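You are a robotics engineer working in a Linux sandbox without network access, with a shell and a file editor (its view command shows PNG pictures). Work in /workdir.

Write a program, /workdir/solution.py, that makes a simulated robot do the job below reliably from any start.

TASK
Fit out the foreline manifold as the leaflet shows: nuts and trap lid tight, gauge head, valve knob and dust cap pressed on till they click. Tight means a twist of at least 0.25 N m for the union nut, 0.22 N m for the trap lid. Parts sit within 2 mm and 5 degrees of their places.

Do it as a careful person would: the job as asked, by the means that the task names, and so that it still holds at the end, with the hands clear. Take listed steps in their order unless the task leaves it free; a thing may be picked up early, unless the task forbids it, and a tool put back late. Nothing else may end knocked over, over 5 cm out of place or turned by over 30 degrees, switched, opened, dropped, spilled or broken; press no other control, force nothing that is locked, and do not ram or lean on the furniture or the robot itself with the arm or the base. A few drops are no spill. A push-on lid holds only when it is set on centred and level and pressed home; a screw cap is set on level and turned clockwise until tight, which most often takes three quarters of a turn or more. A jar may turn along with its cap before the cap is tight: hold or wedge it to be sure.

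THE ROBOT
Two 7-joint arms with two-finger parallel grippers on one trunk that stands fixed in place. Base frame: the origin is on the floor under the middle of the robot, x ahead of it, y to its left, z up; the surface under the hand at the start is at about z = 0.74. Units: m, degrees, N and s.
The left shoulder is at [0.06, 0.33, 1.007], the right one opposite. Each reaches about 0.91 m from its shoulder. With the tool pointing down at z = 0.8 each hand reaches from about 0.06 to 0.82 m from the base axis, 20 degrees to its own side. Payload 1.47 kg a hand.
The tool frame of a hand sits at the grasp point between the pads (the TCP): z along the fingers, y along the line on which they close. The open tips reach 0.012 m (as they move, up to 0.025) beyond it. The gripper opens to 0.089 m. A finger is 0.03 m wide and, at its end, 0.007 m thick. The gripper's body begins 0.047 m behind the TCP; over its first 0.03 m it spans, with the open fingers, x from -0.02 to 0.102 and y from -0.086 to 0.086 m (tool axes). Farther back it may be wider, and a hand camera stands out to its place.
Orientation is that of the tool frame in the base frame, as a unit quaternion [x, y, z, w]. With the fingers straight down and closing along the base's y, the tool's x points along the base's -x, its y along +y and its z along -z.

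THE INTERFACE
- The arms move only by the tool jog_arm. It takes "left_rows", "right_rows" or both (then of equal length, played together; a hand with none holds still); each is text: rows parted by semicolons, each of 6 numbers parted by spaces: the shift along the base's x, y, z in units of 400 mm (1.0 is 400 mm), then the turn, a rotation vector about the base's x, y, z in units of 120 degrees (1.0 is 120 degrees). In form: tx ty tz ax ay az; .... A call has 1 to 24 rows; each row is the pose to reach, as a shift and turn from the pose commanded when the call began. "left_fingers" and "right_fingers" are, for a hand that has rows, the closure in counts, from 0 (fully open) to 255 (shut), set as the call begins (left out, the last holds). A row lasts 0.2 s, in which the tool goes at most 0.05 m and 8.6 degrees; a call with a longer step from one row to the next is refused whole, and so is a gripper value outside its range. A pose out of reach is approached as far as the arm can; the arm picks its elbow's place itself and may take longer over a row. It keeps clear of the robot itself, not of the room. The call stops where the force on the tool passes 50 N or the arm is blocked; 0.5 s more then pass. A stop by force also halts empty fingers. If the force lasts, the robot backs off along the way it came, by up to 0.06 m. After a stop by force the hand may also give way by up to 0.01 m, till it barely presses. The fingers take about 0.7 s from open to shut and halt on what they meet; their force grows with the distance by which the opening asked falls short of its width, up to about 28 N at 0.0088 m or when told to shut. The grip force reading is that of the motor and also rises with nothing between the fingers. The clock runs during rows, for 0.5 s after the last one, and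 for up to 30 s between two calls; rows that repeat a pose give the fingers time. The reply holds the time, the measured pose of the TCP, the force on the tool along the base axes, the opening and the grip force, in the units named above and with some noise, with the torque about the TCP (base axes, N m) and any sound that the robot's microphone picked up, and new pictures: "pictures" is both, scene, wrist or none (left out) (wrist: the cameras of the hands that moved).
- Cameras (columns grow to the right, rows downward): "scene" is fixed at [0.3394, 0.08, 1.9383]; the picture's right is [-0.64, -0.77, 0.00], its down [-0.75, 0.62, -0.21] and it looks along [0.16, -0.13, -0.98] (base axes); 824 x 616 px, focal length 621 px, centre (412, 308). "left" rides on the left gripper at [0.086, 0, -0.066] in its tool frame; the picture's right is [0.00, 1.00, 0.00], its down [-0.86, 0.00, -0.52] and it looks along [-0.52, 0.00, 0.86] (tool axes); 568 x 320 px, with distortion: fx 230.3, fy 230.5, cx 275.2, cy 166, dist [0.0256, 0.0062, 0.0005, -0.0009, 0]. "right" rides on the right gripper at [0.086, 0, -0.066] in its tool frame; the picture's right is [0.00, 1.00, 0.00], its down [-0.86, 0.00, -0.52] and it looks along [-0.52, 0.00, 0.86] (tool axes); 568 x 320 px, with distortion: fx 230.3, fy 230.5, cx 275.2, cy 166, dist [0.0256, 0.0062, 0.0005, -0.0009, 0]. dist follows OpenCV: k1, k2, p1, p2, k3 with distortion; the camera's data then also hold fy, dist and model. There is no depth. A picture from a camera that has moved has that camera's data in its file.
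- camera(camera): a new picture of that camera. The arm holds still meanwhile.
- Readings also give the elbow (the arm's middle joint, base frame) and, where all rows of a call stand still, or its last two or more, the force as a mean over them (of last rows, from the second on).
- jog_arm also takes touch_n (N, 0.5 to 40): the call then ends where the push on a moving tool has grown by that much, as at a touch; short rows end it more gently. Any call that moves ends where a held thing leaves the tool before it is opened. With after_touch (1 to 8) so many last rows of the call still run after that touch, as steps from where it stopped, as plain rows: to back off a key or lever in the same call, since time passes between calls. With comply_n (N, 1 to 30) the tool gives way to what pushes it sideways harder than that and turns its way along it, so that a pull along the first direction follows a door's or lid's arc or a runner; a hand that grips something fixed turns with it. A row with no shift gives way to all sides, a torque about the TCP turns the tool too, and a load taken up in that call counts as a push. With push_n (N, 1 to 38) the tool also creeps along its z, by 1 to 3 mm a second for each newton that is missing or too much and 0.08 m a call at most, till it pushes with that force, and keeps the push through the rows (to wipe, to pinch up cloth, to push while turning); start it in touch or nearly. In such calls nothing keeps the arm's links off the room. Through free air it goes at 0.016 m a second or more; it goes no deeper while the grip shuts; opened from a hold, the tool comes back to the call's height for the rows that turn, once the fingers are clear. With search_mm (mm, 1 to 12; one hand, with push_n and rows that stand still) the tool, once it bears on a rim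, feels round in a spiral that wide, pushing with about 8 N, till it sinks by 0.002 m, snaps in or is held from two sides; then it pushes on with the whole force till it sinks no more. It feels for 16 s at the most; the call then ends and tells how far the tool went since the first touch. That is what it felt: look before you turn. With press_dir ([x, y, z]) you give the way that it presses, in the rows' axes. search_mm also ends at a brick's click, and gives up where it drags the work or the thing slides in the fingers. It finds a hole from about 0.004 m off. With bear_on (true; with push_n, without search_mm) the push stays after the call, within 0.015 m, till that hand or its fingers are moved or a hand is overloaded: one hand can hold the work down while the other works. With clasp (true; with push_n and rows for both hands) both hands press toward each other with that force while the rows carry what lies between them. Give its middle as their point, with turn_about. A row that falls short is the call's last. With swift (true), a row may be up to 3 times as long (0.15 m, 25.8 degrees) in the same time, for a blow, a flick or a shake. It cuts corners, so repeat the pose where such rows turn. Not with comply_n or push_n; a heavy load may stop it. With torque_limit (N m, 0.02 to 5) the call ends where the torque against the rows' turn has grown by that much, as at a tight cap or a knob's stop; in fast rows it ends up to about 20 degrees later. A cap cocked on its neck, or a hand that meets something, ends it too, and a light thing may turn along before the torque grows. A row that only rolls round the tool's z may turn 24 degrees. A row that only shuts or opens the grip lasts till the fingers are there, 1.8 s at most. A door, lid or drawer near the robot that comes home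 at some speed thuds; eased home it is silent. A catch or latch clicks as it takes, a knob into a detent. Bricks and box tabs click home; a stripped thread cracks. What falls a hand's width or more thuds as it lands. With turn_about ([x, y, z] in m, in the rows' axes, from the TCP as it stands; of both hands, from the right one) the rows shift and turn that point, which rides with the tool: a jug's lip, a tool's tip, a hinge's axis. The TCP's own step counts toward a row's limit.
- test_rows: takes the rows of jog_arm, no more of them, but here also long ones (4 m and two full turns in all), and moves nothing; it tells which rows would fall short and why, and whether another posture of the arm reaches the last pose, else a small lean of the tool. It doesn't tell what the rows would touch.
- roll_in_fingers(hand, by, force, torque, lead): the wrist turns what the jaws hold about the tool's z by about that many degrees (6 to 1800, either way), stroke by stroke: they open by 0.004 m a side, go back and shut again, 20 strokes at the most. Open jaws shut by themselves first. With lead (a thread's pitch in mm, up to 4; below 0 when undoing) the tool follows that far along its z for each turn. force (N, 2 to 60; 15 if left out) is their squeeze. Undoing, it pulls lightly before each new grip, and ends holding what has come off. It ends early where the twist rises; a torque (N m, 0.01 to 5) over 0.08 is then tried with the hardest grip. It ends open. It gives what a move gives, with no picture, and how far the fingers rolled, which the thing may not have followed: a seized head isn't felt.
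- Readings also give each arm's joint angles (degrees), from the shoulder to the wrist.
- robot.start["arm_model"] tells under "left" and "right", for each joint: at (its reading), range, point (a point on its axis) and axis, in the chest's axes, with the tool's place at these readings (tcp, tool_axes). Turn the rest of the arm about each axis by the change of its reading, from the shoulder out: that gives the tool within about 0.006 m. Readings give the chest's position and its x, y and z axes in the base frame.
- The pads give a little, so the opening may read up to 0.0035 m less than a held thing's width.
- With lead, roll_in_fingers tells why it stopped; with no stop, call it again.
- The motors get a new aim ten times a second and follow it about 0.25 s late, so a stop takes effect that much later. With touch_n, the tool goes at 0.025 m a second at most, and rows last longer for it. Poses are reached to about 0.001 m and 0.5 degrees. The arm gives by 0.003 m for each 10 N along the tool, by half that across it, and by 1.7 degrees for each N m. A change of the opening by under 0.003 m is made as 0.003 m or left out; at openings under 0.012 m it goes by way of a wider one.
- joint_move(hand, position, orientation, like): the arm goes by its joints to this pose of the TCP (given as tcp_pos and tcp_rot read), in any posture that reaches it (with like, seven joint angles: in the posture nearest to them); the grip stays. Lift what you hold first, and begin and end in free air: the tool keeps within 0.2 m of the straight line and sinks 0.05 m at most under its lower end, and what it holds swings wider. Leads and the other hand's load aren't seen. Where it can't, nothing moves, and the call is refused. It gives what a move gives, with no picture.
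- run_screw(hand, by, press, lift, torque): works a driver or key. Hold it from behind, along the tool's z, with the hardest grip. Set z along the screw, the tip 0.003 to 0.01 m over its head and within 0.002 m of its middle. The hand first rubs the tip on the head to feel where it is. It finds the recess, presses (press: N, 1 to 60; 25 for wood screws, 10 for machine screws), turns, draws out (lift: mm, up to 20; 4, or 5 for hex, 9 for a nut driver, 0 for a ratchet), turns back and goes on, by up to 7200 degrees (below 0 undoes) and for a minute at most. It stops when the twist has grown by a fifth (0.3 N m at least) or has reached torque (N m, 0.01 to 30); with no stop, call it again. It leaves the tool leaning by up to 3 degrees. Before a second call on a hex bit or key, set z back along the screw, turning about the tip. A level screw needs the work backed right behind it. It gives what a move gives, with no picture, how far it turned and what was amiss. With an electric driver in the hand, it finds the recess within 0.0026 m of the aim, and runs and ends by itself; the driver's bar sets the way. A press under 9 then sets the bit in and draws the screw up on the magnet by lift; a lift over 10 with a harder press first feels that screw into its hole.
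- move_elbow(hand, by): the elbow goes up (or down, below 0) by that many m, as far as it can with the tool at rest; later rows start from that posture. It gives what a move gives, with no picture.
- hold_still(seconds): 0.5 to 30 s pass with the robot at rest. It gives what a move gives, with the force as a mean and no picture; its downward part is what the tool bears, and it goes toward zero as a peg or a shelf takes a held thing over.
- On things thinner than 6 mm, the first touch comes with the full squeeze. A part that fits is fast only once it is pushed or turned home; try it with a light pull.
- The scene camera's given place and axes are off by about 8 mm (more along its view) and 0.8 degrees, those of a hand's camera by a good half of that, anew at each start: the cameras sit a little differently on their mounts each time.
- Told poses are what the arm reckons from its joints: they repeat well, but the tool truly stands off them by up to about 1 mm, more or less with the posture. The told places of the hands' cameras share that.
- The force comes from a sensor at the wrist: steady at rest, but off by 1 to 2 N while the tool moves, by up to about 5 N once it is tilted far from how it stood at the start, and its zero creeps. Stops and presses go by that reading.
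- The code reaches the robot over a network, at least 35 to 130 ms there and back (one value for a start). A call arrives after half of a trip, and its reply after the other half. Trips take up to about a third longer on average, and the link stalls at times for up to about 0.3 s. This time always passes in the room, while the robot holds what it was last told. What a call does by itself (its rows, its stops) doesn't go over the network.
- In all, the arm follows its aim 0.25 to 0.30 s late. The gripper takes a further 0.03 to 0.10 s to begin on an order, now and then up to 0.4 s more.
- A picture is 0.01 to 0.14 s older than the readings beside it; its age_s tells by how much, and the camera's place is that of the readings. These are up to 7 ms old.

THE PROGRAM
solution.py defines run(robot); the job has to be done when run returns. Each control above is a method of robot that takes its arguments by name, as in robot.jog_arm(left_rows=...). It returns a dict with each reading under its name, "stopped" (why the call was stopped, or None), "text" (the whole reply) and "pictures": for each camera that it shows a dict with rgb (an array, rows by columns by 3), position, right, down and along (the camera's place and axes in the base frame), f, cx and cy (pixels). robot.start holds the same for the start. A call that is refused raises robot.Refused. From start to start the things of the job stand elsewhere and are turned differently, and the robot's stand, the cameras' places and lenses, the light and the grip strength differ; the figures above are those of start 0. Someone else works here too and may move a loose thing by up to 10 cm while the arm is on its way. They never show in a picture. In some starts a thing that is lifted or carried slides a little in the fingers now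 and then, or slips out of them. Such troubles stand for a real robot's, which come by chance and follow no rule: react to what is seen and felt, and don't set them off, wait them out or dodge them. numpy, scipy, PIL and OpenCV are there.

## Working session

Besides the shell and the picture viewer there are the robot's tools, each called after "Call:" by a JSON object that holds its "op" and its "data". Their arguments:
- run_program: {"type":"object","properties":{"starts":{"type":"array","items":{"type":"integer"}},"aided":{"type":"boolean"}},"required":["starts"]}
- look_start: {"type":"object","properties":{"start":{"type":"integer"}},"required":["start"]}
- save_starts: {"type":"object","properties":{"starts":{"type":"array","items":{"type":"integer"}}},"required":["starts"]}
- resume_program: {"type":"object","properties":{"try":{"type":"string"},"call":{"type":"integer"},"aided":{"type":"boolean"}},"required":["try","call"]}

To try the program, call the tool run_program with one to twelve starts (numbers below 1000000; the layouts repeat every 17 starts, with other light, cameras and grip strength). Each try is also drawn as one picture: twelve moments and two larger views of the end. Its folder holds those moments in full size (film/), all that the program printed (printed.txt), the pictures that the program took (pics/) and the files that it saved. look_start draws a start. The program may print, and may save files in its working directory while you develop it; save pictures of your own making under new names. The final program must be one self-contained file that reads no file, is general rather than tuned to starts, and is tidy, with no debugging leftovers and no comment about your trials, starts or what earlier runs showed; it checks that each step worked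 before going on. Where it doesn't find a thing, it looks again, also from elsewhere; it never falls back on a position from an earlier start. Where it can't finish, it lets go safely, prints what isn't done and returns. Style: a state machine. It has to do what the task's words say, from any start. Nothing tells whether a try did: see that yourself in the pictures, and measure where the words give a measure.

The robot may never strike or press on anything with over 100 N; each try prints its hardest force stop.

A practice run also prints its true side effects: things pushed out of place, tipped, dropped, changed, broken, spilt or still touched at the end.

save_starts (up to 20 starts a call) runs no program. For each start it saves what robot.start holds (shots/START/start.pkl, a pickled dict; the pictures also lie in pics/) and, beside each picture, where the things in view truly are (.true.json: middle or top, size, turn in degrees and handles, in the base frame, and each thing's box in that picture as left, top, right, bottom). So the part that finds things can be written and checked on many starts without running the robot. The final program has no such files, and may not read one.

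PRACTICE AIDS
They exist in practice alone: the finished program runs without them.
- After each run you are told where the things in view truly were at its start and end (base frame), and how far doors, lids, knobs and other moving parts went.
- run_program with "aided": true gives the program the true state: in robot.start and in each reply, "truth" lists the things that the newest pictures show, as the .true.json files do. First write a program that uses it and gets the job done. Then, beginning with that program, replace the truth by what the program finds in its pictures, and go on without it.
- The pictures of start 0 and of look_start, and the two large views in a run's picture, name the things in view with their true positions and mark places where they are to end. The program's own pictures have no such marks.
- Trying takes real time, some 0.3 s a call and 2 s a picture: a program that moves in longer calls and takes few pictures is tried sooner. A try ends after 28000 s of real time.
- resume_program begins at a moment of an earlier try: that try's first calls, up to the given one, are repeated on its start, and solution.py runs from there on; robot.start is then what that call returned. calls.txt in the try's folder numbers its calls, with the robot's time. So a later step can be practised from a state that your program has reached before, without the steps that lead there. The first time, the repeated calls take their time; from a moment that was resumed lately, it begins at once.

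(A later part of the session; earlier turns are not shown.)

```bash
cd /workdir/dev; cat src/c_view.py src/d_find.py
```

```text
# ---------------------------------------------------------------- pictures

class View:
    """One picture with its camera and the parts of the robot that screen its view.

    The correction is a shift and a turn (in radians) in the camera's own axes.
    """

    def __init__(self, picture, correction=None, screens=()):
        self.rgb = np.asarray(picture["rgb"], np.float32)
        self.size = np.array(self.rgb.shape[1::-1])
        self.told_eye = np.array(picture["position"], float)
        axes = np.column_stack([picture["right"], picture["down"], picture["along"]])
        self.told_axes = Rotation.from_matrix(axes).as_matrix()
        self.focal = np.array([picture["f"], picture.get("fy", picture["f"])], float)
        self.centre = np.array([picture["cx"], picture["cy"]], float) - 0.5
        self.dist = np.array(picture.get("dist", np.zeros(5)), float)
        self.screens = list(screens)
        self.correct(np.zeros(6) if correction is None else correction)

    def correct(self, correction):
        self.eye = self.told_eye + self.told_axes @ correction[:3]
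        self.axes = self.told_axes @ Rotation.from_rotvec(correction[3:]).as_matrix()

    def project(self, points):
        seen = (np.asarray(points) - self.eye) @ self.axes
        depth = np.maximum(seen[..., 2], 1e-3)
        x, y = seen[..., 0] / depth, seen[..., 1] / depth
        k1, k2, p1, p2, k3 = self.dist
        r2 = np.minimum(x * x + y * y, 9.0)
        gain = 1 + r2 * (k1 + r2 * (k2 + r2 * k3))
        bent = [x * gain + 2 * p1 * x * y + p2 * (r2 + 2 * x * x),
                y * gain + p1 * (r2 + 2 * y * y) + 2 * p2 * x * y]
        return np.stack(bent, -1) * self.focal + self.centre

    def on_level(self, pixels, height):
        """Where the rays through these pixels meet a level plane."""
        lens = np.array([[self.focal[0], 0, self.centre[0]], [0, self.focal[1], self.centre[1]], [0, 0, 1]])
        flat = cv2.undistortPoints(pixels.reshape(-1, 1, 2).astype(float), lens, self.dist)[:, 0]
        rays = np.column_stack([flat, np.ones(len(flat))]) @ self.axes.T
        far = (self.eye[2] - height) / np.maximum(-rays[:, 2:], 0.02)
        return (self.eye + rays * far).reshape(*pixels.shape[:-1], 3)

    def inside(self, pixels, margin=2):
        return ((pixels >= margin) & (pixels <= self.size - 1 - margin)).all(-1)

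    def pixel_size(self, point):
        return float(np.linalg.norm(point - self.eye) / self.focal[0])

    def sees(self, points, others=()):
        seen = self.inside(self.project(points))
        for other in [*self.screens, *others]:
            if len(points):
                seen &= ~other.hides(points, self.eye)
        return seen

    def sample(self, pixels, image=None):
        pixels = np.clip(pixels, -9, 9999).astype(np.float32)
        return cv2.remap(self.rgb if image is None else image, pixels[..., 0], pixels[..., 1],
                         cv2.INTER_LINEAR, borderMode=cv2.BORDER_REPLICATE)

    def cells(self, points):
        """The rows and columns of points in a map that has a border of one pixel round the picture."""
        pixels = np.round(self.project(points)).clip(-1, self.size).astype(int) + 1
        return pixels[..., 1], pixels[..., 0]

    @cached_property
    def crests(self):
        """For each of eight directions: a map of how much the picture shows an edge that runs that way."""
        smooth = cv2.GaussianBlur(self.rgb, (0, 0), 0.9)
        down, right = np.gradient(smooth, axis=(0, 1)) / (smooth.mean(2, keepdims=True) + 60)
        maps = []
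        for cos, sin in map(heading, np.arange(8) * 22.5):
            contrast = np.linalg.norm(down * cos - right * sin, axis=2)
            strength = contrast / (contrast + 0.08)
            maps.append(np.pad(strength - cv2.GaussianBlur(strength, (0, 0), 3.0), 1))
        return np.array(maps)

    def match_edges(self, body, shifts, mask=None):
        """How well a body's edges lie on the picture's at many shifts."""
        points, tangents = body.edges(self.eye, 2 * MM)
        run = self.project(points + tangents * MM) - self.project(points)
        ways = np.round(np.degrees(np.arctan2(run[:, 1], run[:, 0])) / 22.5).astype(int) % 8
        cells = self.cells(points + shifts[:, None])
        return (self.crests[(ways, *cells)] * (1 if mask is None else mask[cells])).mean(1)


class Outline:
    """The edges of a body in a view, with the picture's contrast across each of them."""
    STEP = 0.25

    def __init__(self, view, body, others, reach):
        points, tangents = body.edges(view.eye, max(1.5 * view.pixel_size(body.middle), 0.9 * MM))
        keep = view.sees(points, others) & (points[:, 2] > BENCH - MM)
        self.view, self.points = view, points[keep]
        self.share = keep.mean()
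        if keep.sum() < 12:
            self.share = 0.0
            return
        self.pixels = view.project(self.points)
        along = unit(view.project(self.points + tangents[keep] * 0.1 * MM) - self.pixels)
        self.normals = along[:, ::-1] * [1, -1]
        count = int((reach + 1.5) / self.STEP)
        self.offsets = np.arange(-count, count + 1) * self.STEP
        across = self.pixels[:, None] + self.normals[:, None] * self.offsets[:, None]
        colours = sum(view.sample(across + along[:, None] * k) for k in (-0.8, 0, 0.8)) / 3
        slope = ndimage.gaussian_filter1d(colours, 0.6 / self.STEP, axis=1, order=1) / self.STEP
        level = ndimage.gaussian_filter1d(colours.mean(2), 1.5 / self.STEP, axis=1) + 60
        contrast = np.linalg.norm(slope, axis=2) / level
        self.strength = contrast / (contrast + 0.12)
        self.contrast = contrast

    def motion(self, shifts):
        """How far each edge point moves across its edge, in pixels, for shifts of the points."""
        return ((self.view.project(self.points + shifts) - self.pixels) * self.normals).sum(-1)

    def support(self, offsets):
        index = np.round((offsets - self.offsets[0]) / self.STEP).astype(int)
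        return self.strength[np.arange(len(self.points)), index.clip(0, len(self.offsets) - 1)]

    def peaks(self, window):
        """For each point: the offset of the picture's edge next to it, and that edge's strength."""
        c = self.contrast
        crest = np.zeros(c.shape, bool)
        crest[:, 1:-1] = (c[:, 1:-1] >= c[:, :-2]) & (c[:, 1:-1] > c[:, 2:])
        worth = crest * self.strength * np.exp(-0.5 * (self.offsets / window) ** 2)
        rows, best = np.arange(len(c)), worth.argmax(1).clip(1, c.shape[1] - 2)
        low, top, high = (c[rows, best + k] for k in (-1, 0, 1))
        fine = 0.5 * (low - high) / np.minimum(low - 2 * top + high, -1e-9)
        return (self.offsets[best] + fine.clip(-1, 1) * self.STEP,
                self.strength[rows, best] * crest[rows, best])


LEVEL, RISE, TIP, SPIN = np.split(np.eye(6), [2, 3, 5])


def fit_edges(view, body, freedoms, search=0.0, others=()):
    """Moves a body until its edges lie on the picture's; returns it with the quality of the fit.

    Each row of freedoms is a shift and a turn by which the body may well be off.
    The first two are also searched through, as far as `search`.
    """
    pixel = view.pixel_size(body.middle)
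    if search:
        outline = Outline(view, body, others, 1.5 * search / pixel)
        if outline.share < 0.15:
            return body, 0.0
        ways = unit(freedoms[:2, :3])
        rates = np.array([outline.motion(way * 0.1 * MM) / (0.1 * MM) for way in ways])
        line = np.arange(-search, search + 1e-9, max(0.5 * pixel, search / 25))
        grid = np.array([p for p in itertools.product(line, line) if np.hypot(*p) <= search])
        body = body.moved(grid[outline.support(grid @ rates).mean(1).argmax()] @ ways)
    start, amounts = body, np.zeros(len(freedoms))
    for window in (1.5, 1.2, 0.9, 0.9):
        outline = Outline(view, body, others, 3.0)
        if outline.share < 0.15:
            return body, 0.0
        offsets, strengths = outline.peaks(window)
        arms = outline.points - body.middle
        rates = np.column_stack([outline.motion(0.01 * (f[:3] + np.cross(f[3:], arms))) / 0.01
                                 for f in freedoms])
        step = np.zeros(len(freedoms))
        for _ in range(4):
            misses = (offsets - rates @ step) / (0.6 * window)
            weights = strengths ** 2 / (1 + misses ** 2) ** 2
            step = np.linalg.solve(rates.T @ (rates * weights[:, None]) + np.eye(len(step)),
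                                   rates.T @ (weights * offsets) - amounts)
        amounts += step
        change = amounts @ freedoms
        body = start.moved(change[:3], change[3:])
    return body, float(np.mean(strengths * (np.abs(offsets - rates @ step) < 0.9)))


# ---------------------------------------------------------------- the manifold and its leaflet

PORTS = {"trap": 0.162, "gauge": 0.080, "vent": 0.0, "spare": -0.080, "pump": -0.160}
SMALL_PORTS = ("gauge", "vent", "spare", "pump")
DECK = 0.035
RIM = DECK + SHAPES["port"].height


def level_axes(angle):
    return Rotation.from_euler("z", angle, degrees=True).as_matrix()


def disc_grid(middle, radius, step):
    line = np.arange(-round(radius / step), round(radius / step) + 1) * step
    grid = np.stack(np.meshgrid(line, line, [0.0]), -1).reshape(-1, 3)
    return middle + grid[np.linalg.norm(grid, axis=1) <= radius + 1e-9]


def circle(radius, count):
    return np.array([[*heading(a), 0.0] for a in np.arange(count) * 360 / count]) * radius


@dataclass
class Manifold:
    """Its frame stands on the bench under the vent port, with y toward the trap."""
    origin: np.ndarray
    angle: float

    def at(self, x, y, z):
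        return self.origin + level_axes(self.angle) @ [x, y, z]

    def socket(self, port):
        return Body("trap" if port == "trap" else "port", self.at(0, PORTS[port], DECK))

    def blocks(self):
        frame = self.origin, level_axes(self.angle)
        return [Block(*frame, (-0.030, -0.192, 0), (0.030, 0.194, DECK + MM)),
                Block(*frame, (-0.020, -0.215, 0), (0.020, 0.217, 0.007))]


def find_manifold(view, near=None):
    """Finds the row of four dark bores in bright rims; returns it with the contrast of its bores."""
    step = 2.5 * MM
    if near is None:
        middle, span, angles, unseen = (0.55, 0.0), (0.4, 0.95), np.arange(-21, 22, 1.5), 0.0
    else:
        middle, span, angles, unseen = near.origin, (0.08, 0.3), [near.angle], 0.4
    xs, ys = (middle[k] + np.arange(-span[k], span[k], step) for k in (0, 1))
    plane = np.stack(np.meshgrid(xs, ys, [BENCH + RIM], indexing="ij"), -1)[:, :, 0]
    light, seen = view.sample(view.project(plane)).mean(2) + 15, view.sees(plane)
    if not seen.any():
        return near, 0.0
    radius = np.hypot(*np.mgrid[-9:10, -9:10]) * step
    inner, outer = (ring / ring.sum() for ring in (radius < 0.011, np.abs(radius - 0.0175) < 0.002))
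    rim = cv2.filter2D(np.log(np.minimum(light, np.median(light[seen]))), -1, outer)
    bore = np.where(ndimage.minimum_filter(seen, 11), rim - np.log(cv2.filter2D(light, -1, inner)), unseen)
    too_far = near is not None and np.linalg.norm(plane - near.origin - UP * RIM, axis=2) > 0.039
    best, manifold = 0.0, near
    for angle in angles:
        dx, dy = heading(angle + 90) / step
        row = [cv2.warpAffine(bore, np.float32([[1, 0, -y * dy], [0, 1, -y * dx]]), bore.shape[::-1])
               for y in [PORTS[port] for port in SMALL_PORTS] + [PORTS["pump"] - 0.08]]
        score = np.tensordot([0.45, 0.25, 0.2, 0.1], np.sort(row[:4], 0), 1)
        score -= 0.7 * np.maximum(row[4] - 0.4, 0) + 9 * too_far
        at = np.unravel_index(score.argmax(), score.shape)
        if score[at] > best:
            best, manifold = float(score[at]), Manifold(plane[at] - UP * RIM, float(angle))
    return manifold, best


@dataclass
class Leaflet:
    """Its frame stands at the middle of its foot, with x pointing behind it."""
    origin: np.ndarray
    angle: float
    HALF, LENGTH, LEAN = 0.21, 0.30, 30.0

    @property
    def axes(self):
        return Rotation.from_euler("yz", [self.LEAN, self.angle], degrees=True).as_matrix()

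    def blocks(self):
        wide = self.HALF + 0.006
        return [Block(self.origin, self.axes, (-0.006, -wide, -0.006), (0.01, wide, self.LENGTH + 0.01)),
                Block(self.origin, level_axes(self.angle), (-0.004, -wide, 0), (0.4, wide, 0.01))]


def find_leaflet(views, manifold):
    """Finds the warm white sheet behind the manifold by its foot and its sides."""
    foot = [(0, y, 0, 0, 0, 1) for y in np.linspace(-0.2, 0.2, 21)]
    sides = [(0, -s * Leaflet.HALF, z, 0, s, 0) for s in (1, -1) for z in np.linspace(0.01, 0.15, 8)]
    border, inward = np.split(np.array(foot + sides), 2, 1)
    warmth = []
    for view in views:
        tone = np.log(cv2.GaussianBlur(view.rgb, (0, 0), 1.0) + 10)
        warmth.append(tone[..., 0] - tone[..., 2] + 0.3 * tone.mean(2))
    best = Leaflet(manifold.at(0.18, 0, 0), manifold.angle)
    for span, step, turns in ((0.16, 0.005, np.arange(-15, 16, 1.5)), (0.006, 0.002, [-1, 0, 1])):
        places, found = disc_grid(best.origin, span, step), []
        places = places[np.abs((places - manifold.origin) @ level_axes(manifold.angle)[:, 0] - 0.18) < 0.07]
        for angle in np.add(best.angle, turns):
            axes, score = Leaflet(best.origin, angle).axes, 0.0
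            for view, image in zip(views, warmth):
                paper, bench = (places[:, None] + (border + inward * k) @ axes.T for k in (0.005, -0.007))
                inner, outer = view.project(paper), view.project(bench)
                contrast = np.tanh((view.sample(inner, image) - view.sample(outer, image)) / 0.16)
                score = score + (contrast * view.inside(inner)).mean(1)
            found.append((score.max(), Leaflet(places[score.argmax()], float(angle))))
        best = max(found, key=lambda pair: pair[0])[1]
    return best


# ---------------------------------------------------------------- finding loose parts by their colours

USUAL_MATCH = {"drying cartridge": 0.92, "small ring": 0.84, "large ring": 0.84, "gauge tube": 0.72,
               "valve housing": 0.89, "blanking stopper": 0.94, "hose nozzle": 0.74, "union nut": 0.91,
               "trap lid": 0.76, "gauge head": 0.91, "valve knob": 0.95, "dust cap": 0.94}
SHINY = ("gauge tube", "hose nozzle", "trap lid")
REVERSIBLE = ("small ring", "large ring")
CLOSE_PIXEL = 1.3 * MM


def tones(rgb, bench):
    """Lightness, warmth and greenness against the bench's own colour."""
    red, green, blue = np.moveaxis((rgb + 5) / (bench + 5) - 1, -1, 0)
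    return np.stack([(red + green + blue) / 3, 2 * (red - blue), 3 * green - 1.5 * (red + blue)], -1)


def pattern(body, eye):
    """Points on a body and on the bench round it, with their expected tones and apparent areas."""
    step = (body.shape.radius + 10 * MM) / 8
    points, shades, areas = body.faces(eye, step)
    floor = disc_grid(body.foot, body.spread + 14 * MM, 1.3 * step)
    floor = floor[~body.hides(floor, eye)]
    if body.lying:
        gap = np.linalg.norm((floor[:, None] - points)[..., :2], axis=2).min(1) / MM - 1
    else:
        gap = (np.hypot(*(floor - body.middle)[:, :2].T) - body.spread) / MM
    out, wall = np.maximum(gap, 0), (body.shape.wall if body.upright else body.shape.radius) / MM
    shadow = np.where(gap < -4, -0.72, -0.55) * wall / (wall + 6 + 2 * out + 0.6 * out ** 2)
    return (np.concatenate([points, floor]), np.concatenate([SHADES[shades], np.outer(shadow, [1, 0, 0])]),
            np.concatenate([areas, (1.3 * step) ** 2 * unit(eye - floor)[:, 2]]), len(points))


@lru_cache(maxsize=None)
def resting_pattern(kind, lean, toward, elevation):
    """The pattern of a part that rests on the origin, as seen from that high over the x axis."""
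    across, height = heading(elevation)
    return pattern(resting(kind, np.zeros(3), lean, toward), np.array([across, 0, height]) * 0.3)


@dataclass(eq=False)
class Sighting:
    """A part as a picture showed it. Its colours and its edges each match it from 0 to 1."""
    body: Body
    colours: float
    edges: float
    share: float
    expected: bool = False
    edge_length: float = 1.0

    @property
    def worth(self):
        return self.colours + 0.4 * self.edges

    @property
    def evidence(self):
        """Tells poses of one part apart: each edge that shows speaks for a pose, each other one against it."""
        return self.colours + 0.5 * (self.edges - 0.2) * self.edge_length

    @property
    def convincing(self):
        if self.expected:
            return self.share > 0.3 and self.colours > 0.5 and self.edges > 0.28
        return self.share > 0.5 and self.worth > (0.85 if self.body.upright else 0.8) and self.edges > 0.33


def touching(one, other):
    return apart(one.middle, other.middle) < 0.85 * sum(
        min(body.spread, body.shape.radius) for body in (one, other))


def alike(one, other):
    return one.kind == other.kind and apart(one.middle, other.middle) < 0.015 and one.axis @ other.axis > 0.9


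class Bench:
    """A view of the bench: which pixels show it, and their tones against its bare top."""

    def __init__(self, view, zone, blocks):
        self.view, self.blocks, size = view, blocks, tuple(view.size)
        small = cv2.resize(view.rgb, tuple(view.size // 2), interpolation=cv2.INTER_AREA)
        pixels = np.stack(np.meshgrid(*(np.arange(n) * 2 + 0.5 for n in view.size // 2)), -1)
        floor = view.on_level(pixels, BENCH)
        shown = np.linalg.norm(floor - view.eye, axis=2) < 4 * MM * view.focal[0]
        for block in [*view.screens, *blocks]:
            shown[shown] = ~block.hides(floor[shown], view.eye)
        bare = shown & zone(floor)
        top = np.median(small[bare], 0) if bare.any() else np.full(3, 150.0)
        blur = 0.005 * view.focal[0] / (view.eye[2] - BENCH)
        for spread in (0.28, 0.2, 0.16):
            like = bare * np.exp(-(tones(small, top) ** 2).sum(2) / spread ** 2)
            sums = cv2.resize(np.dstack([small * like[..., None], like]), tuple(view.size // 8),
                              interpolation=cv2.INTER_AREA)
            sums = cv2.resize(cv2.GaussianBlur(sums, (0, 0), blur), small.shape[1::-1])
            top = (sums[..., :3] + 0.01 * top) / (sums[..., 3:] + 0.01)
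        shown = cv2.resize(shown.astype(np.uint8), size, interpolation=cv2.INTER_NEAREST)
        self.shown = np.pad(shown, 1)
        self.tones = np.pad(tones(cv2.GaussianBlur(view.rgb, (0, 0), 0.55), cv2.resize(top, size)),
                            ((1, 1), (1, 1), (0, 0))).astype(np.float32)

    def match(self, points, expected, areas, count):
        """How much of what shows at these points the expected tones explain, and the share on show."""
        cells = self.view.cells(points)
        weights, seen = self.shown[cells] * areas, self.tones[cells]
        share = weights[..., :count].sum(-1) / areas[:count].sum()
        both = (np.einsum("...k,...k", seen, expected) * weights).sum(-1)
        model = weights @ (expected ** 2).sum(1) + 1e-12
        picture = ((np.einsum("...k,...k", seen, seen) + 0.003) * weights).sum(-1) + 1e-12
        gain = (both / model).clip(0.7, 1.35)
        return (2 * gain * both - gain ** 2 * model) / picture * np.minimum(1, 0.25 + share), share

    def match_resting(self, kind, places, lean=0, toward=0):
        """The match of a part at many places; its top leans by `toward` from the way to the camera."""
        sight = self.view.eye - places - UP * SHAPES[kind].height / 2
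        across = np.hypot(sight[:, 0], sight[:, 1])
        elevations = np.round(np.degrees(np.arctan2(sight[:, 2], across)) / 8) * 8
        way = sight * [1, 1, 0] / np.maximum(across, 1e-6)[:, None]
        frames = np.stack([way, np.cross(UP, way), np.broadcast_to(UP, way.shape)], 1)
        colours = np.zeros(len(places))
        for elevation in np.unique(elevations):
            some = elevations == elevation
            points, *rest = resting_pattern(kind, lean, toward, elevation)
            colours[some] = self.match(places[some, None] + points @ frames[some], *rest)[0]
        return colours / USUAL_MATCH[kind]

    def share_shown(self, body):
        return float(self.match(*pattern(body, self.view.eye))[1])

    def likeness(self, body, colours):
        """Shiny parts mirror the hand when it is near, so their colours then count for less."""
        near = self.view.pixel_size(body.middle) < CLOSE_PIXEL
        return 0.52 + 0.48 * np.maximum(colours, 0) if near and body.kind in SHINY else colours

    def odd_places(self, places):
        """Those of the places over which something else than the bench shows."""
        odd = (self.shown > 0) & ((np.linalg.norm(self.tones, axis=2) > 0.22) | (self.tones[..., 0] > 0.09))
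        probes = np.concatenate([circle(r, 6) + UP * z for r, z in ((0.005, 0.02), (0.014, 0.008))])
        rim = self.view.cells(places[:, None] + circle(0.05, 12))
        return places[(odd[self.view.cells(places[:, None] + probes)].sum(1) >= 5) & (odd[rim].sum(1) < 9)]

    def strike_out(self, body):
        pixels = self.view.project(body.edges(self.view.eye, 3 * MM)[0]) + 1
        mask = np.zeros(self.shown.shape, np.uint8)
        cv2.fillConvexPoly(mask, cv2.convexHull(np.round(pixels).astype(np.int32)), 1)
        self.shown[cv2.dilate(mask, np.ones((5, 5), np.uint8)) > 0] = 0

    def poses_near(self, guesses):
        """The likeliest ways, upright or not, in which a part rests near some rough guesses."""
        if not guesses:
            return []
        kind, place, poses = guesses[0].kind, guesses[0].foot, []
        shifts = disc_grid(0, 0.05, 1.5 * MM)
        shifts = shifts[np.min([np.linalg.norm(place + shifts - body.foot, axis=1) for body in guesses], 0) < 0.02]
        for lean in [0, *SHAPES[kind].rests]:
            found = []
            for turn in range(0, 360, 10) if lean % 180 else [0]:
                body = resting(kind, place, lean, turn + bearing(self.view.eye - place))
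                edges = self.view.match_edges(body, shifts, self.shown)
                best = np.argsort(edges)[-25:]
                colours = self.match_resting(kind, place + shifts[best], lean, turn)
                scores = 2.5 * edges[best] + self.likeness(body, colours)
                found.append((scores.max(), body.moved(shifts[best[scores.argmax()]])))
            peaks = [entry for k, entry in enumerate(found)
                     if all(entry[0] >= found[(k + side) % len(found)][0] for side in (-2, -1, 1, 2))]
            poses += [body for _, body in sorted(peaks, key=lambda entry: -entry[0])[:3]]
        return poses

    def sighting(self, body, found=(), expected=False):
        """What the picture makes of a part that is thought to rest about there."""
        others = [s.body for s in found if apart(s.body.base, body.base) < 0.09]
        others += [block for block in self.blocks if block.hides(disc_grid(body.foot, 0.04, 0.02),
                                                                 self.view.eye).any()]
        freedoms = np.concatenate([LEVEL * 2 * MM, SPIN * 0.1 * body.lying])
        body, edges = max((fit_edges(self.view, body.moved(0, UP * turn), freedoms,
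                                     (7 if expected else 4) * MM, others)
                           for turn in ((-0.07, 0, 0.07) if body.lying else [0])), key=lambda fit: fit[1])
        colours, share = self.match(*pattern(body, self.view.eye))
        length = len(body.edges(self.view.eye, MM)[0]) * MM / (2 * np.pi * body.shape.radius)
        return Sighting(body, float(self.likeness(body, colours / USUAL_MATCH[body.kind])), edges,
                        float(share), expected, length)

    def guesses(self, places, kind, lean):
        """The likeliest ways in which a part rests on these places at a lean, each with its likeness."""
        turns = range(0, 360, 20) if lean % 180 else [0]
        colours, found = np.array([self.match_resting(kind, places, lean, turn) for turn in turns]), []
        while len(found) < (4 if lean else 12) and colours.max() > 0.3:
            way, best = np.unravel_index(colours.argmax(), colours.shape)
            near = disc_grid(places[best], 3 * MM, MM)
            fine = self.match_resting(kind, near, lean, turns[way])
            body = resting(kind, near[fine.argmax()], lean, turns[way] + bearing(self.view.eye - places[best]))
            found.append((self.likeness(body, fine.max()), body))
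            colours[:, np.linalg.norm(places - places[best], axis=1) < 0.025] = 0
        return found

    def parts(self, places, kinds, upset=(), known=()):
        """The parts that rest on these places, the plainest first.

        Only the upset kinds are also sought lying or upside down. The known parts are expected.
        """
        places, found = self.odd_places(places), []
        tumbled = [kind for kind in kinds if kind in upset and kind not in REVERSIBLE]
        guesses = [(self.sighting(body, expected=True).colours, body) for body in known]
        for kind in kinds if len(places) else ():
            for lean in [0] + SHAPES[kind].rests * (kind in tumbled):
                guesses += self.guesses(places, kind, lean)
        guesses = sorted((guess for guess in guesses if guess[0] > 0.5), key=lambda guess: -guess[0])
        while guesses:
            plainest, first = guesses[0]
            near = [body for score, body in guesses
                    if touching(body, first) and (score > plainest - 0.2 or body in known)]
            expected = {body.kind for body in near if body in known}
            rivals = [self.sighting(body, found, body in known) for body in near if body in known or body.upright]
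            for kind in tumbled:
                rivals += [self.sighting(body, found, kind in expected)
                           for body in self.poses_near([body for body in near if body.kind == kind])]
            rivals = [rival for rival in rivals if rival.convincing]
            guesses = [guess for guess in guesses if guess[1] not in near]
            if rivals:
                best = max(rivals, key=lambda rival: rival.worth + 0.04 * rival.expected)
                twins = [rival for rival in rivals if rival.body.kind == best.body.kind]
                found.append(max(twins, key=lambda twin: twin.evidence + 0.02 * any(
                    alike(body, twin.body) for body in known)))
                self.strike_out(found[-1].body)
                guesses = [guess for guess in guesses if not touching(guess[1], found[-1].body)]
        return found
```

```bash
cd /workdir/dev; cat build.py; cat devtail.py; cat e11.py; cat mk.py; cat lg.py cj.py ep.py pv.py tr.py
```

```text
import glob,os,sys,base64,zlib
d=os.path.dirname(os.path.abspath(__file__))
s=''.join(open(f).read() for f in sorted(glob.glob(d+'/src/*.py')))
if len(sys.argv)>1:
    s+=open(d+'/devtail.py').read()
    r=None
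    if len(sys.argv)>3: r=(int(sys.argv[3]),base64.b64encode(zlib.compress(open(f'{d}/../runs/{sys.argv[2]}/ckpt_{sys.argv[3]}.pkl','rb').read())).decode(),eval(sys.argv[4]) if len(sys.argv)>4 else {})
    s+='RESUME = %r\n'%(r,)
    if os.environ.get('SAB'): s+=open(d+'/'+os.environ['SAB']).read()
else: s=''.join(l for l in s.splitlines(True) if not l.rstrip().endswith('#dev')).replace('def run(self, first=None):','def run(self):')
compile(s,'solution.py','exec'); open(d+'/../solution.py','w').write(s); print(s.count('\n'),'lines')


import builtins, pickle, time, traceback
_log = []; _state = {"t": 0.0, "n": 0}
np.set_printoptions(precision=4, suppress=True, linewidth=250, legacy="1.25")
def dev(*a):
    with open("log.txt", "a") as f: builtins.print("%4d %6.1f" % (_state["n"], _state["t"]), *a, file=f)
def print(*a):
    dev("PRINT", *a)
    if not str(a[0]).startswith("done"): _log.append(str(a[0])[:70])
class Proxy:
    def __init__(s, r): s.r = r; s.start = r.start; s.Refused = r.Refused
    def __getattr__(s, name):
        def call(**k):
            if time.time() - _state.setdefault("t0", time.time()) > LIMIT: raise RuntimeError("dev time limit")
            q = getattr(s.r, name)(**k); _state["n"] += 1; _state["t"] = q.get("t", _state["t"])
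            h = "left" if "left_rows" in k else "right" if "right_rows" in k else k.get("hand")
            extra = [l for l in q["text"].split("\n") if not l.startswith(("left_", "right_", "chest", "t:", "left joints", "right joints", "truth", "taken"))]
            with open("calls.log", "a") as f:
                builtins.print(_state["n"], _state["t"], name, {a: (b.count(";") + 1 if a.endswith("rows") else b) for a, b in k.items()},
                    *([q[h + "_" + n] for n in ("tcp_pos", "tcp_rot", "wrist_force", "wrist_torque", "grip_width", "joint angles", "elbow")] if h else []), extra or "", file=f)
            if q.get("truth"):
                with open("truth.log", "a") as f: builtins.print(_state["n"], [(t["name"], t["centre"], t.get("tilt")) for t in (q["truth"]["things"] if isinstance(q["truth"], dict) else q["truth"])], file=f)
            if any("heard" in l or "out of reach" in l for l in extra): dev("TEXT", extra)
            return q
        return call
import io, base64, zlib
class _P(pickle.Pickler):
    def persistent_id(s, o):
        if isinstance(o, Proxy): return "ROBOT"
        if isinstance(o, View): return "NONE"
        if isinstance(o, dict) and "rgb" in o: return "NONE"
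        if isinstance(o, type) and o.__module__ == Job.__module__: return o.__name__
def checkpoint(job):
    with open("ckpt_%d.pkl" % _state["n"], "wb") as f: _P(f).dump(job)
def restore(data, robot):
    class U(pickle.Unpickler):
        def persistent_load(s, k): return robot if k == "ROBOT" else None if k == "NONE" else globals()[k]
    return U(io.BytesIO(zlib.decompress(base64.b64decode(data)))).load()
SABOTAGE = None; LIMIT = 2700
def sabotage(job):
    if SABOTAGE: SABOTAGE(job)
def run(robot):
    robot = Proxy(robot); first = None; t0 = time.time()
    if RESUME:
        job = restore(RESUME[1], robot); _state["n"] = RESUME[0]; first = job.choose
        for k, v in RESUME[2].items(): job.__dict__.setdefault(k, v)
    else: job = Job(robot)
    try: job.run(first)
    except Exception: dev(traceback.format_exc()); _log.append(traceback.format_exc()[-300:])
    dev("REAL", time.time() - t0)
    builtins.print("done %d; " % sum(t.done for t in job.tasks), " | ".join([l for l in _log if not l.startswith("not done")][-5:]))
KINDS=[k for k in HOLDS if 'ring' not in k]
TRIES=16
class Test(Job):
    current=None; phase=0; flip=False
    @property
    def open_tasks(s): return [s.current] if s.current and not s.current.done else []
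    def finish(s): pass
    def sightings(s,kind):
        f=Job.sightings(s,kind)
        if kind=='union nut' and s.others and len(f)==4: return [max(f,key=lambda b:min(apart(b.middle,o) for o in s.others))]*4
        return f
    def survey(s,*a,**k):
        def flipall():
            for x in s.loose:
                b=x.body
                if b.kind==s.current.kind and all(apart(b.middle,o)>0.01 for o in s.others or []): x.body=Body(b.kind,b.base+b.axis*b.shape.height,-b.axis)
        if s.flip: flipall()
        seen=Job.survey(s,*a,**k)
        if s.flip: flipall()
        return seen
    def carry(s):
        arm=s.arm; kind=s.task.kind
        if s.phase==0:
            s.phase=1; s.others=[x.body.middle for x in s.loose if x.body.kind==kind]
            if s.mode=='flip':
                s.set_down(); b=s.loose[-1].body; s.loose[-1].body=Body(kind,b.base+b.axis*b.shape.height,-b.axis); s.flip=True; s.upset.add(kind); dev('SABOTAGE flip'); return s.choose
            T=s.terrain()
            for spot in s.roomy_spots(0.04)+s.roomy_spots(0.03):
                P=list(landings(arm,spot,60,s.grip.opening,T,3*MM))
                if P: break
            else: s.phase=2; s.note='nospot'; return s.carry
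            travel(arm,P[s.rng.integers(len(P))].shifted(UP*s.rng.uniform(0.03,0.07)),T); held=arm.held; arm.let_go(0.08); arm.load=None
            s.note_drop(held); s.task.body=None; dev('SABOTAGE drop',held.middle); s.task.tries=0; return s.choose
        s.set_down()
        if s.flip:
            s.flip=False; s.note_drop(s.loose[-1].body); s.task.body=None; dev('SABOTAGE now inverted'); s.note+='%d+'%s.task.tries; s.task.tries=0; return s.choose
        s.upset.discard(kind); s.current.done=True; return s.choose
def run(robot):
    robot=Proxy(robot); job=Test(robot); job.others=None; out=[]
    seed=int(abs(robot.start["pictures"]["scene"]["position"][2]*1e6)); job.rng=np.random.default_rng(seed)
    job.current=job.tasks[0]; job.find_work(); job.calibrate()
    for kind in job.rng.choice(KINDS,NK,replace=False):
        job.current=job.task=[t for t in job.tasks if t.kind==kind][0]; job.phase=0; job.flip=False; job.others=None; job.note=''; n0=_state['n']
        job.mode='flip' if kind in('union nut','valve knob','gauge head','dust cap') and job.rng.random()<0.6 else 'drop'
        dev('EPISODE',kind,job.mode)
        try: job.run(job.choose)
        except Exception: dev(traceback.format_exc()); out.append('EXC'); break
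        out.append('%s %s %s %s%d/%d'%(kind.split()[1],job.mode,'ok' if job.current.done else 'FAIL',job.note,job.current.tries,_state['n']-n0)); job.current.done=False; job.current.body=None
        if job.arm.load: job.arm.let_go(0.08)
    builtins.print('; '.join(out))
NK=5
import glob,sys
s=''.join(open(f).read() for f in sorted(glob.glob('src/*.py')))+open('devtail.py').read().replace('def checkpoint(job):','def checkpoint(job):\n    job = Job.__new__(Job) if False else job').replace('o.__module__ == Job.__module__: return o.__name__','o.__module__ == Job.__module__: return o.__name__.replace("Test", "Job")')+open(sys.argv[1]).read()
compile(s,'s','exec'); open('../solution.py','w').write(s)
import sys,re
run,a,b=sys.argv[1],int(sys.argv[2]),int(sys.argv[3]); pat=sys.argv[4] if len(sys.argv)>4 else None; w=int(sys.argv[5]) if len(sys.argv)>5 else 170
for l in open(f'/workdir/runs/{run}/log.txt'):
    m=re.match(r' *(\d+) +[\d.]+ (.*)',l)
    if not m: print(l.rstrip()[:200]); continue
    if a<=int(m[1])<=b and (re.match(pat,m[2]) if pat else not re.match('STATE|SEEN|PUSH|TURN|NUDGE|PRINT done|HIDDEN|LEVEL',m[2])): print(m[1],m[2][:w])
import sys,re
from lib import *
run,a,b=sys.argv[1],int(sys.argv[2]),int(sys.argv[3])
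for l in open(f'../runs/{run}/calls.log'):
    n=int(l.split()[0])
    if a<=n<=b:
        m=re.search(r'\} (\[.*?\]) (\[.*?\]) (\[.*?\]) (\[.*?\]) ([0-9.]+) (\[.*?\]) (\[.*?\])(.*)',l)
        if not m: print(l[:60].strip()); continue
        A=Rotation.from_quat(eval(m[2])).as_matrix(); p=np.array(eval(m[1])); left="'left" in l; sh=np.array([0.06,0.33 if left else -0.33,1.007])
        print(n,l.split()[2][:5],'L' if left else 'R',p.round(3),'r %.2f tw %.0f tilt %.0f'%(apart(p,sh),wrap(bearing(A[:,0])-bearing(p-sh)),np.degrees(np.arcsin(A[2,0]))),np.round(eval(m[6])).astype(int),'F',np.round(eval(m[3])).astype(int),m[8][:110])
import sys,re,glob,collections
for d in sorted(glob.glob(f'../runs/{sys.argv[1]}_*')):
    eps=[]
    for l in open(d+'/log.txt'):
        m=re.match(r' *(\d+) +[\d.]+ (.*)',l)
        if not m: continue
        if m[2].startswith('EPISODE'): eps.append([m[1],m[2][8:],collections.Counter()])
        elif m[2].startswith('PRINT setback') and eps: eps[-1][2][re.sub(r'\d+(\.\d+)?','#',m[2][15:])[:75]]+=1
    for n,e,c in eps:
        if sum(c.values())>1: print(d[-2:],n,e,dict(c))
from lib import *
run=sys.argv[1]; P=runpics(run); ims=[]
for a in sys.argv[2:]:
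    n=max(k for k in P if k<=int(a)); im=Image.open(P[n]).convert('RGB').resize((568,320)); ImageDraw.Draw(im).text((3,3),str(n),fill=(255,255,0)); ims.append(im)
sheet(ims,2)
from lib import *
run,a,b=sys.argv[1],int(sys.argv[2]),int(sys.argv[3]); T=table(run); last=None
for n in sorted(T):
    if a<=n<=b:
        cur=[(t[0].split()[-1],*t[1],t[2]) for t in T[n] if any(k in t[0] for k in sys.argv[4:])]
        new=[c for c in cur if last is None or c not in last]
        if new: print(n,new)
        last=cur
```

```bash
cd /workdir/dev; python ep.py 021; for s in 51 52 53 54 55 56 57 58 59 60; do tail -1 ../runs/021_start$s/printed.txt | cut -c1-300; done; cat lib.py; cat u1.py
```

```text
52 82 gauge tube drop {'the gauge tube is not to be seen': 2, 'the gauge tube is not on its port': 1, 'the fingers shut to # mm on the gauge tube': 2}
52 204 trap lid drop {'no hand can get at the trap lid': 16}
52 301 valve knob flip {'a finger met something over the valve knob': 1, 'the valve knob is not where it was seen': 1}
53 266 trap lid drop {'it found no way there; nothing moved': 9, 'there is no room to set the trap lid down': 7}
53 288 valve knob drop {'the left hand did not get there: out of reach': 8}
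54 121 gauge head drop {'the gauge head is not to be seen': 4, 'the gauge head is not on its port': 3}
54 346 valve knob flip {'it found no way there; nothing moved': 15}
54 388 valve housing drop {'the valve housing left the fingers': 1, 'the valve housing is not to be seen': 3, 'the valve housing is not on its port': 3}
54 574 gauge tube drop {'the left hand did not get there: out of reach': 1, 'the gauge tube is not where it was seen': 1}
55 58 hose nozzle drop {'a finger met something over the hose nozzle': 1, 'the hose nozzle is not where it was seen': 1}
55 159 gauge tube drop {'it found no way there; nothing moved': 7, 'there is no room to set the gauge tube down': 8}
56 66 trap lid drop {'the trap lid is not where it was seen': 4, 'the bench is not free there': 1, 'there is no room to set the trap lid down': 6}
56 258 gauge head drop {'it found no way there; nothing moved': 8, 'there is no room to set the gauge head down': 8}
56 297 union nut flip {'there is no room to set the union nut down': 16}
56 308 blanking stopper drop {'the blanking stopper is not where it was seen': 1, 'there is no room to set the blanking stopper down': 14}
57 200 gauge tube drop {'the gauge tube is not to be seen': 2, 'the gauge tube is not on its port': 1, 'the fingers shut to # mm on the gauge tube': 2}
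57 350 gauge head flip {'the gauge head is not where it was seen': 2, 'the bench is not free there': 1}
57 480 union nut flip {'it found no way there; nothing moved': 4, 'there is no room to set the union nut down': 11}
58 58 trap lid drop {'the trap lid is not where it was seen': 6}
58 205 gauge head flip {'it found no way there; nothing moved': 3}
58 372 valve knob drop {'the valve knob is not where it was seen': 4, 'no hand can get at the valve knob': 1}
58 432 valve housing drop {'the valve housing is not to be seen': 1, 'the fingers shut to # mm on the valve housing': 4}
59 127 valve housing drop {'it found no way there; nothing moved': 11, 'there is no room to set the valve housing down': 5}
59 149 union nut flip {'the left hand did not get there: out of reach': 1, 'there is no room to set the union nut down': 12}
59 203 drying cartridge drop {'the left hand did not get there: out of reach': 8}
59 211 gauge head drop {'the left hand did not get there: out of reach': 8}
60 184 trap lid drop {'no hand can get at the trap lid': 2, 'the trap lid is not where it was seen': 5}
60 285 gauge head flip {'it found no way there; nothing moved': 7, 'there is no room to set the gauge head down': 7}
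nozzle drop ok 2/65; knob drop ok 3/32; nut flip ok 6+3/138; housing drop ok 3/24; cap flip ok 4+3/111
tube drop FAIL 17/122; lid drop FAIL 17/97; knob flip ok 6+6/142; nozzle drop ok 2/48; stopper drop ok 5/63
housing drop ok 1/31; tube drop ok 2/34; cap flip ok 4+3/111; lid drop FAIL 17/21; knob drop FAIL 17/25
stopper drop ok 2/55; head drop FAIL 19/225; knob flip FAIL 17/41; housing drop FAIL 17/186; tube drop ok 7/89
nozzle drop ok 5/101; tube drop FAIL 17/35; nut drop ok nospot1/17; lid drop FAIL 17/229; cartridge drop FAIL 17/219
lid drop FAIL 17/121; cap drop ok 3/70; head drop FAIL 17/38; nut flip FAIL 17/10; stopper drop FAIL nospot17/13
knob flip ok 4+6/133; tube drop FAIL 17/118; cartridge drop ok 1/32; head flip ok 6+6/130; nut flip FAIL 17/29
lid drop FAIL 17/147; head flip ok 7+3/120; stopper drop ok 2/47; knob drop ok 10/60; housing drop FAIL 18/87
lid drop ok 3/35; housing drop FAIL 17/21; nut flip FAIL 17/53; cartridge drop FAIL 17/8; head drop FAIL 17/9
nozzle drop ok 3/55; housing drop ok 2/47; lid drop FAIL 17/101; head flip FAIL 17/33; knob drop ok nospot1/17
import glob,os,pickle,json,sys,time
dev=checkpoint=sabotage=lambda *a:None
_d=os.path.dirname(os.path.abspath(__file__))
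for _f in sorted(glob.glob(_d+'/src/*.py')): exec(compile(open(_f).read(),_f,'exec'))
from PIL import Image, ImageDraw
np.set_printoptions(precision=4,suppress=True,linewidth=200)
def overlay(view,bodies,centre=None,half=45,scale=4,others=(),text=''):
    c=view.project(bodies[0].middle if centre is None else centre); x0,y0=int(c[0]-half),int(c[1]-half)
    im=Image.fromarray(view.rgb.astype(np.uint8)).crop((x0,y0,x0+2*half,y0+2*half)).resize((int(2*half*scale),)*2,Image.BICUBIC); D=ImageDraw.Draw(im)
    for b in bodies:
        p,_=b.edges(view.eye,2.5*view.pixel_size(b.middle)); p=p[view.sees(p,[o for o in list(others)+list(bodies) if o is not b])]
        for u,v in (view.project(p)-[x0,y0]+0.5)*scale: D.rectangle([u-0.5,v-0.5,u+0.5,v+0.5],fill=(255,0,255))
    D.text((2,2),text,fill=(255,255,0)); return im
def sheet(ims,cols,out='/tmp/a.png',size=None):
    if size: ims=[i.resize((size,size)) for i in ims]
    w,h=ims[0].size; W=Image.new('RGB',(w*cols,h*((len(ims)+cols-1)//cols)))
    for i,im in enumerate(ims): W.paste(im,(i%cols*w,i//cols*h))
    W.save(out)
def logview(l,h='right',c=None):
    q=l[1]; return View(l[2][h],c,finger_blocks(np.array(q[h+'_tcp_pos']),Rotation.from_quat(q[h+'_tcp_rot']).as_matrix(),q[h+'_grip_width'],0.0015))
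NAMES={'small centring ring':'small ring','large centring ring':'large ring'}
def truth_bodies(things):
    return [Body(NAMES.get(t['name'],t['name']),np.array(list(t['centre'][:2])+[0.74])) for t in things if NAMES.get(t['name'],t['name']) in SHAPES]
def shot(s,cam):
    d=pickle.load(open(f'{_d}/../shots/{s}/start.pkl','rb')); th=json.load(open(f'{_d}/../shots/{s}/pics/000_{cam}.true.json'))['things']
    return d,th

def arm_blocks(q,h):
    p=np.array(q[h+'_tcp_pos']); A=Rotation.from_quat(q[h+'_tcp_rot']).as_matrix(); sh=np.array([0.06,0.33 if h=='left' else -0.33,1.007]); el=np.array(q[h+'_elbow']); w=p-0.26*A[:,2]
    return [box_between(sh-UP*0.2,sh,0.075),box_between(sh,el,0.085),box_between(el,w,0.11),Block(p,A,(-0.06,-0.095,-0.3),(0.125,0.095,0.02))]
def shotview(s,cam,C=None):
    d,th=shot(s,cam); c=None if C is None else C[s,cam][0]
    if cam=='scene': scr=arm_blocks(d,'left')+arm_blocks(d,'right')
    else: scr=finger_blocks(np.array(d[cam+'_tcp_pos']),Rotation.from_quat(d[cam+'_tcp_rot']).as_matrix(),d[cam+'_grip_width'],0.0015)+arm_blocks(d,'left' if cam=='right' else 'right')
    return View(d['pictures'][cam],c,scr),truth_bodies(th)
def layout(k):
    m=Manifold(*pickle.load(open(_d+'/man.pkl','rb'))[k%17]); l=Leaflet(*pickle.load(open(_d+'/leaf.pkl','rb'))[k%17])
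    def zone(p):
        q=(p-m.origin)@level_axes(m.angle); return (q[...,0]>-0.3)&(q[...,0]<0.33)&(np.abs(q[...,1])<0.55)
    return m,l,zone,m.blocks()+l.blocks()+[box_round(m.socket(p)) for p in PORTS]

def runpics(run):
    """call number -> picture file, for camera calls"""
    calls=[int(l.split()[0]) for l in open(f'{_d}/../runs/{run}/calls.log') if l.split()[2]=='camera' or "'pictures'" in l]
    fs=[f for f in sorted(glob.glob(f'{_d}/../runs/{run}/pics/*.png'),key=lambda f:int(os.path.basename(f).split('_')[0])) if not os.path.basename(f).startswith('000_')]
    return dict(zip(calls,fs[-len(calls):] if len(fs)>len(calls) else fs))
def runview(run,call,c=None,screens=()):
    f=runpics(run)[call]; p=json.load(open(f[:-4]+'.json')); p['rgb']=np.array(Image.open(f).convert('RGB')); return View(p,c,screens)
import re
def runpose(run,call,h):
    """last reading of a hand at or before a call: position, axes, opening"""
    out=None
    for l in open(f'{_d}/../runs/{run}/calls.log'):
        if int(l.split()[0])>call: break
        if h+'_rows' in l:
            m=re.search(r'\} (\[.*?\]) (\[.*?\]) (\[.*?\]) (\[.*?\]) ([0-9.]+)',l)
            out=np.array(eval(m[1])),Rotation.from_quat(eval(m[2])).as_matrix(),float(m[5])
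    return out
import ast,io
def loadckpt(run,n=None):
    ns=sorted(int(f.split('_')[-1][:-4]) for f in glob.glob(f'{_d}/../runs/{run}/ckpt_*.pkl')); n=ns[-1] if n is None else max([k for k in ns if k<=n] or ns[:1])
    class U(pickle.Unpickler):
        def persistent_load(s,k): return None if k in('ROBOT','NONE') else globals()[k]
        def find_class(s,m,name): return globals()[name] if name in globals() and isinstance(globals()[name],type) else super().find_class(m,name)
    return U(open(f'{_d}/../runs/{run}/ckpt_{n}.pkl','rb')).load()
def table(run):
    return {int(l.split(' ',1)[0]):ast.literal_eval(l.split(' ',1)[1]) for l in open(f'{_d}/../runs/{run}/truth.log')}
def calls(run):
    C={}
    for l in open(f'{_d}/../runs/{run}/calls.log'):
        m=re.search(r'\} (\[.*?\]) (\[.*?\]) (\[.*?\]) (\[.*?\]) ([0-9.]+)',l)
        if m: C[int(l.split()[0])]=('left' if "'left" in l else 'right',np.array(eval(m[1])),Rotation.from_quat(eval(m[2])).as_matrix(),float(m[5]))
    return C
def armview(run,n,job,C,P=None):
    h,p,A,w=C[n]; arm=[a for a in job.arms if a.side==h][0]; f=(P or runpics(run))[n]
    q=json.load(open(f[:-4]+'.json')); q['rgb']=np.array(Image.open(f).convert('RGB'))
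    q['position']=p+A@CAMERA
    return View(q,arm.correction,finger_blocks(p,A,w,1.2*MM))
from lib import *
def getview(run,n,job,C,P):
    if 'scene' in P[n]:
        q=json.load(open(P[n][:-4]+'.json')); q['rgb']=np.array(Image.open(P[n]).convert('RGB')); return View(q,job.scene_correction)
    return armview(run,n,job,C,P)
def mkbench(job,v): return Bench(v,job.in_zone,job.manifold.blocks()+job.leaflet.blocks()+[box_round(b) for b in job.built()])
if __name__=='__main__':
    run,kind=sys.argv[1:3]; spot=np.array([float(sys.argv[3]),float(sys.argv[4]),BENCH]); lean=int(sys.argv[5]); C,P=calls(run),runpics(run); ims=[]
    for n in map(int,sys.argv[6:]):
        job=loadckpt(run,n); v=getview(run,n,job,C,P); B=mkbench(job,v); pl=disc_grid(spot,0.03,4*MM); odd=B.odd_places(pl)
        G=sorted(B.guesses(pl,kind,lean),key=lambda g:-g[0])[:4]; S=[B.sighting(g[1]) for g in G]
        print(n,len(odd),'nearest odd',min([apart(o,spot) for o in odd],default=9),[(round(g[0],2),round(bearing(s.body.axis)),((s.body.middle-spot)[:2]*1e3).round(0).tolist(),round(s.colours,2),round(s.edges,2),round(s.share,2)) for g,s in zip(G,S)])
        if S: s=max(S,key=lambda s:s.worth); ims.append(overlay(v,[s.body],half=int(0.045/v.pixel_size(spot)),scale=6,text=str(n)))
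    sheet(ims,4,size=300)
```

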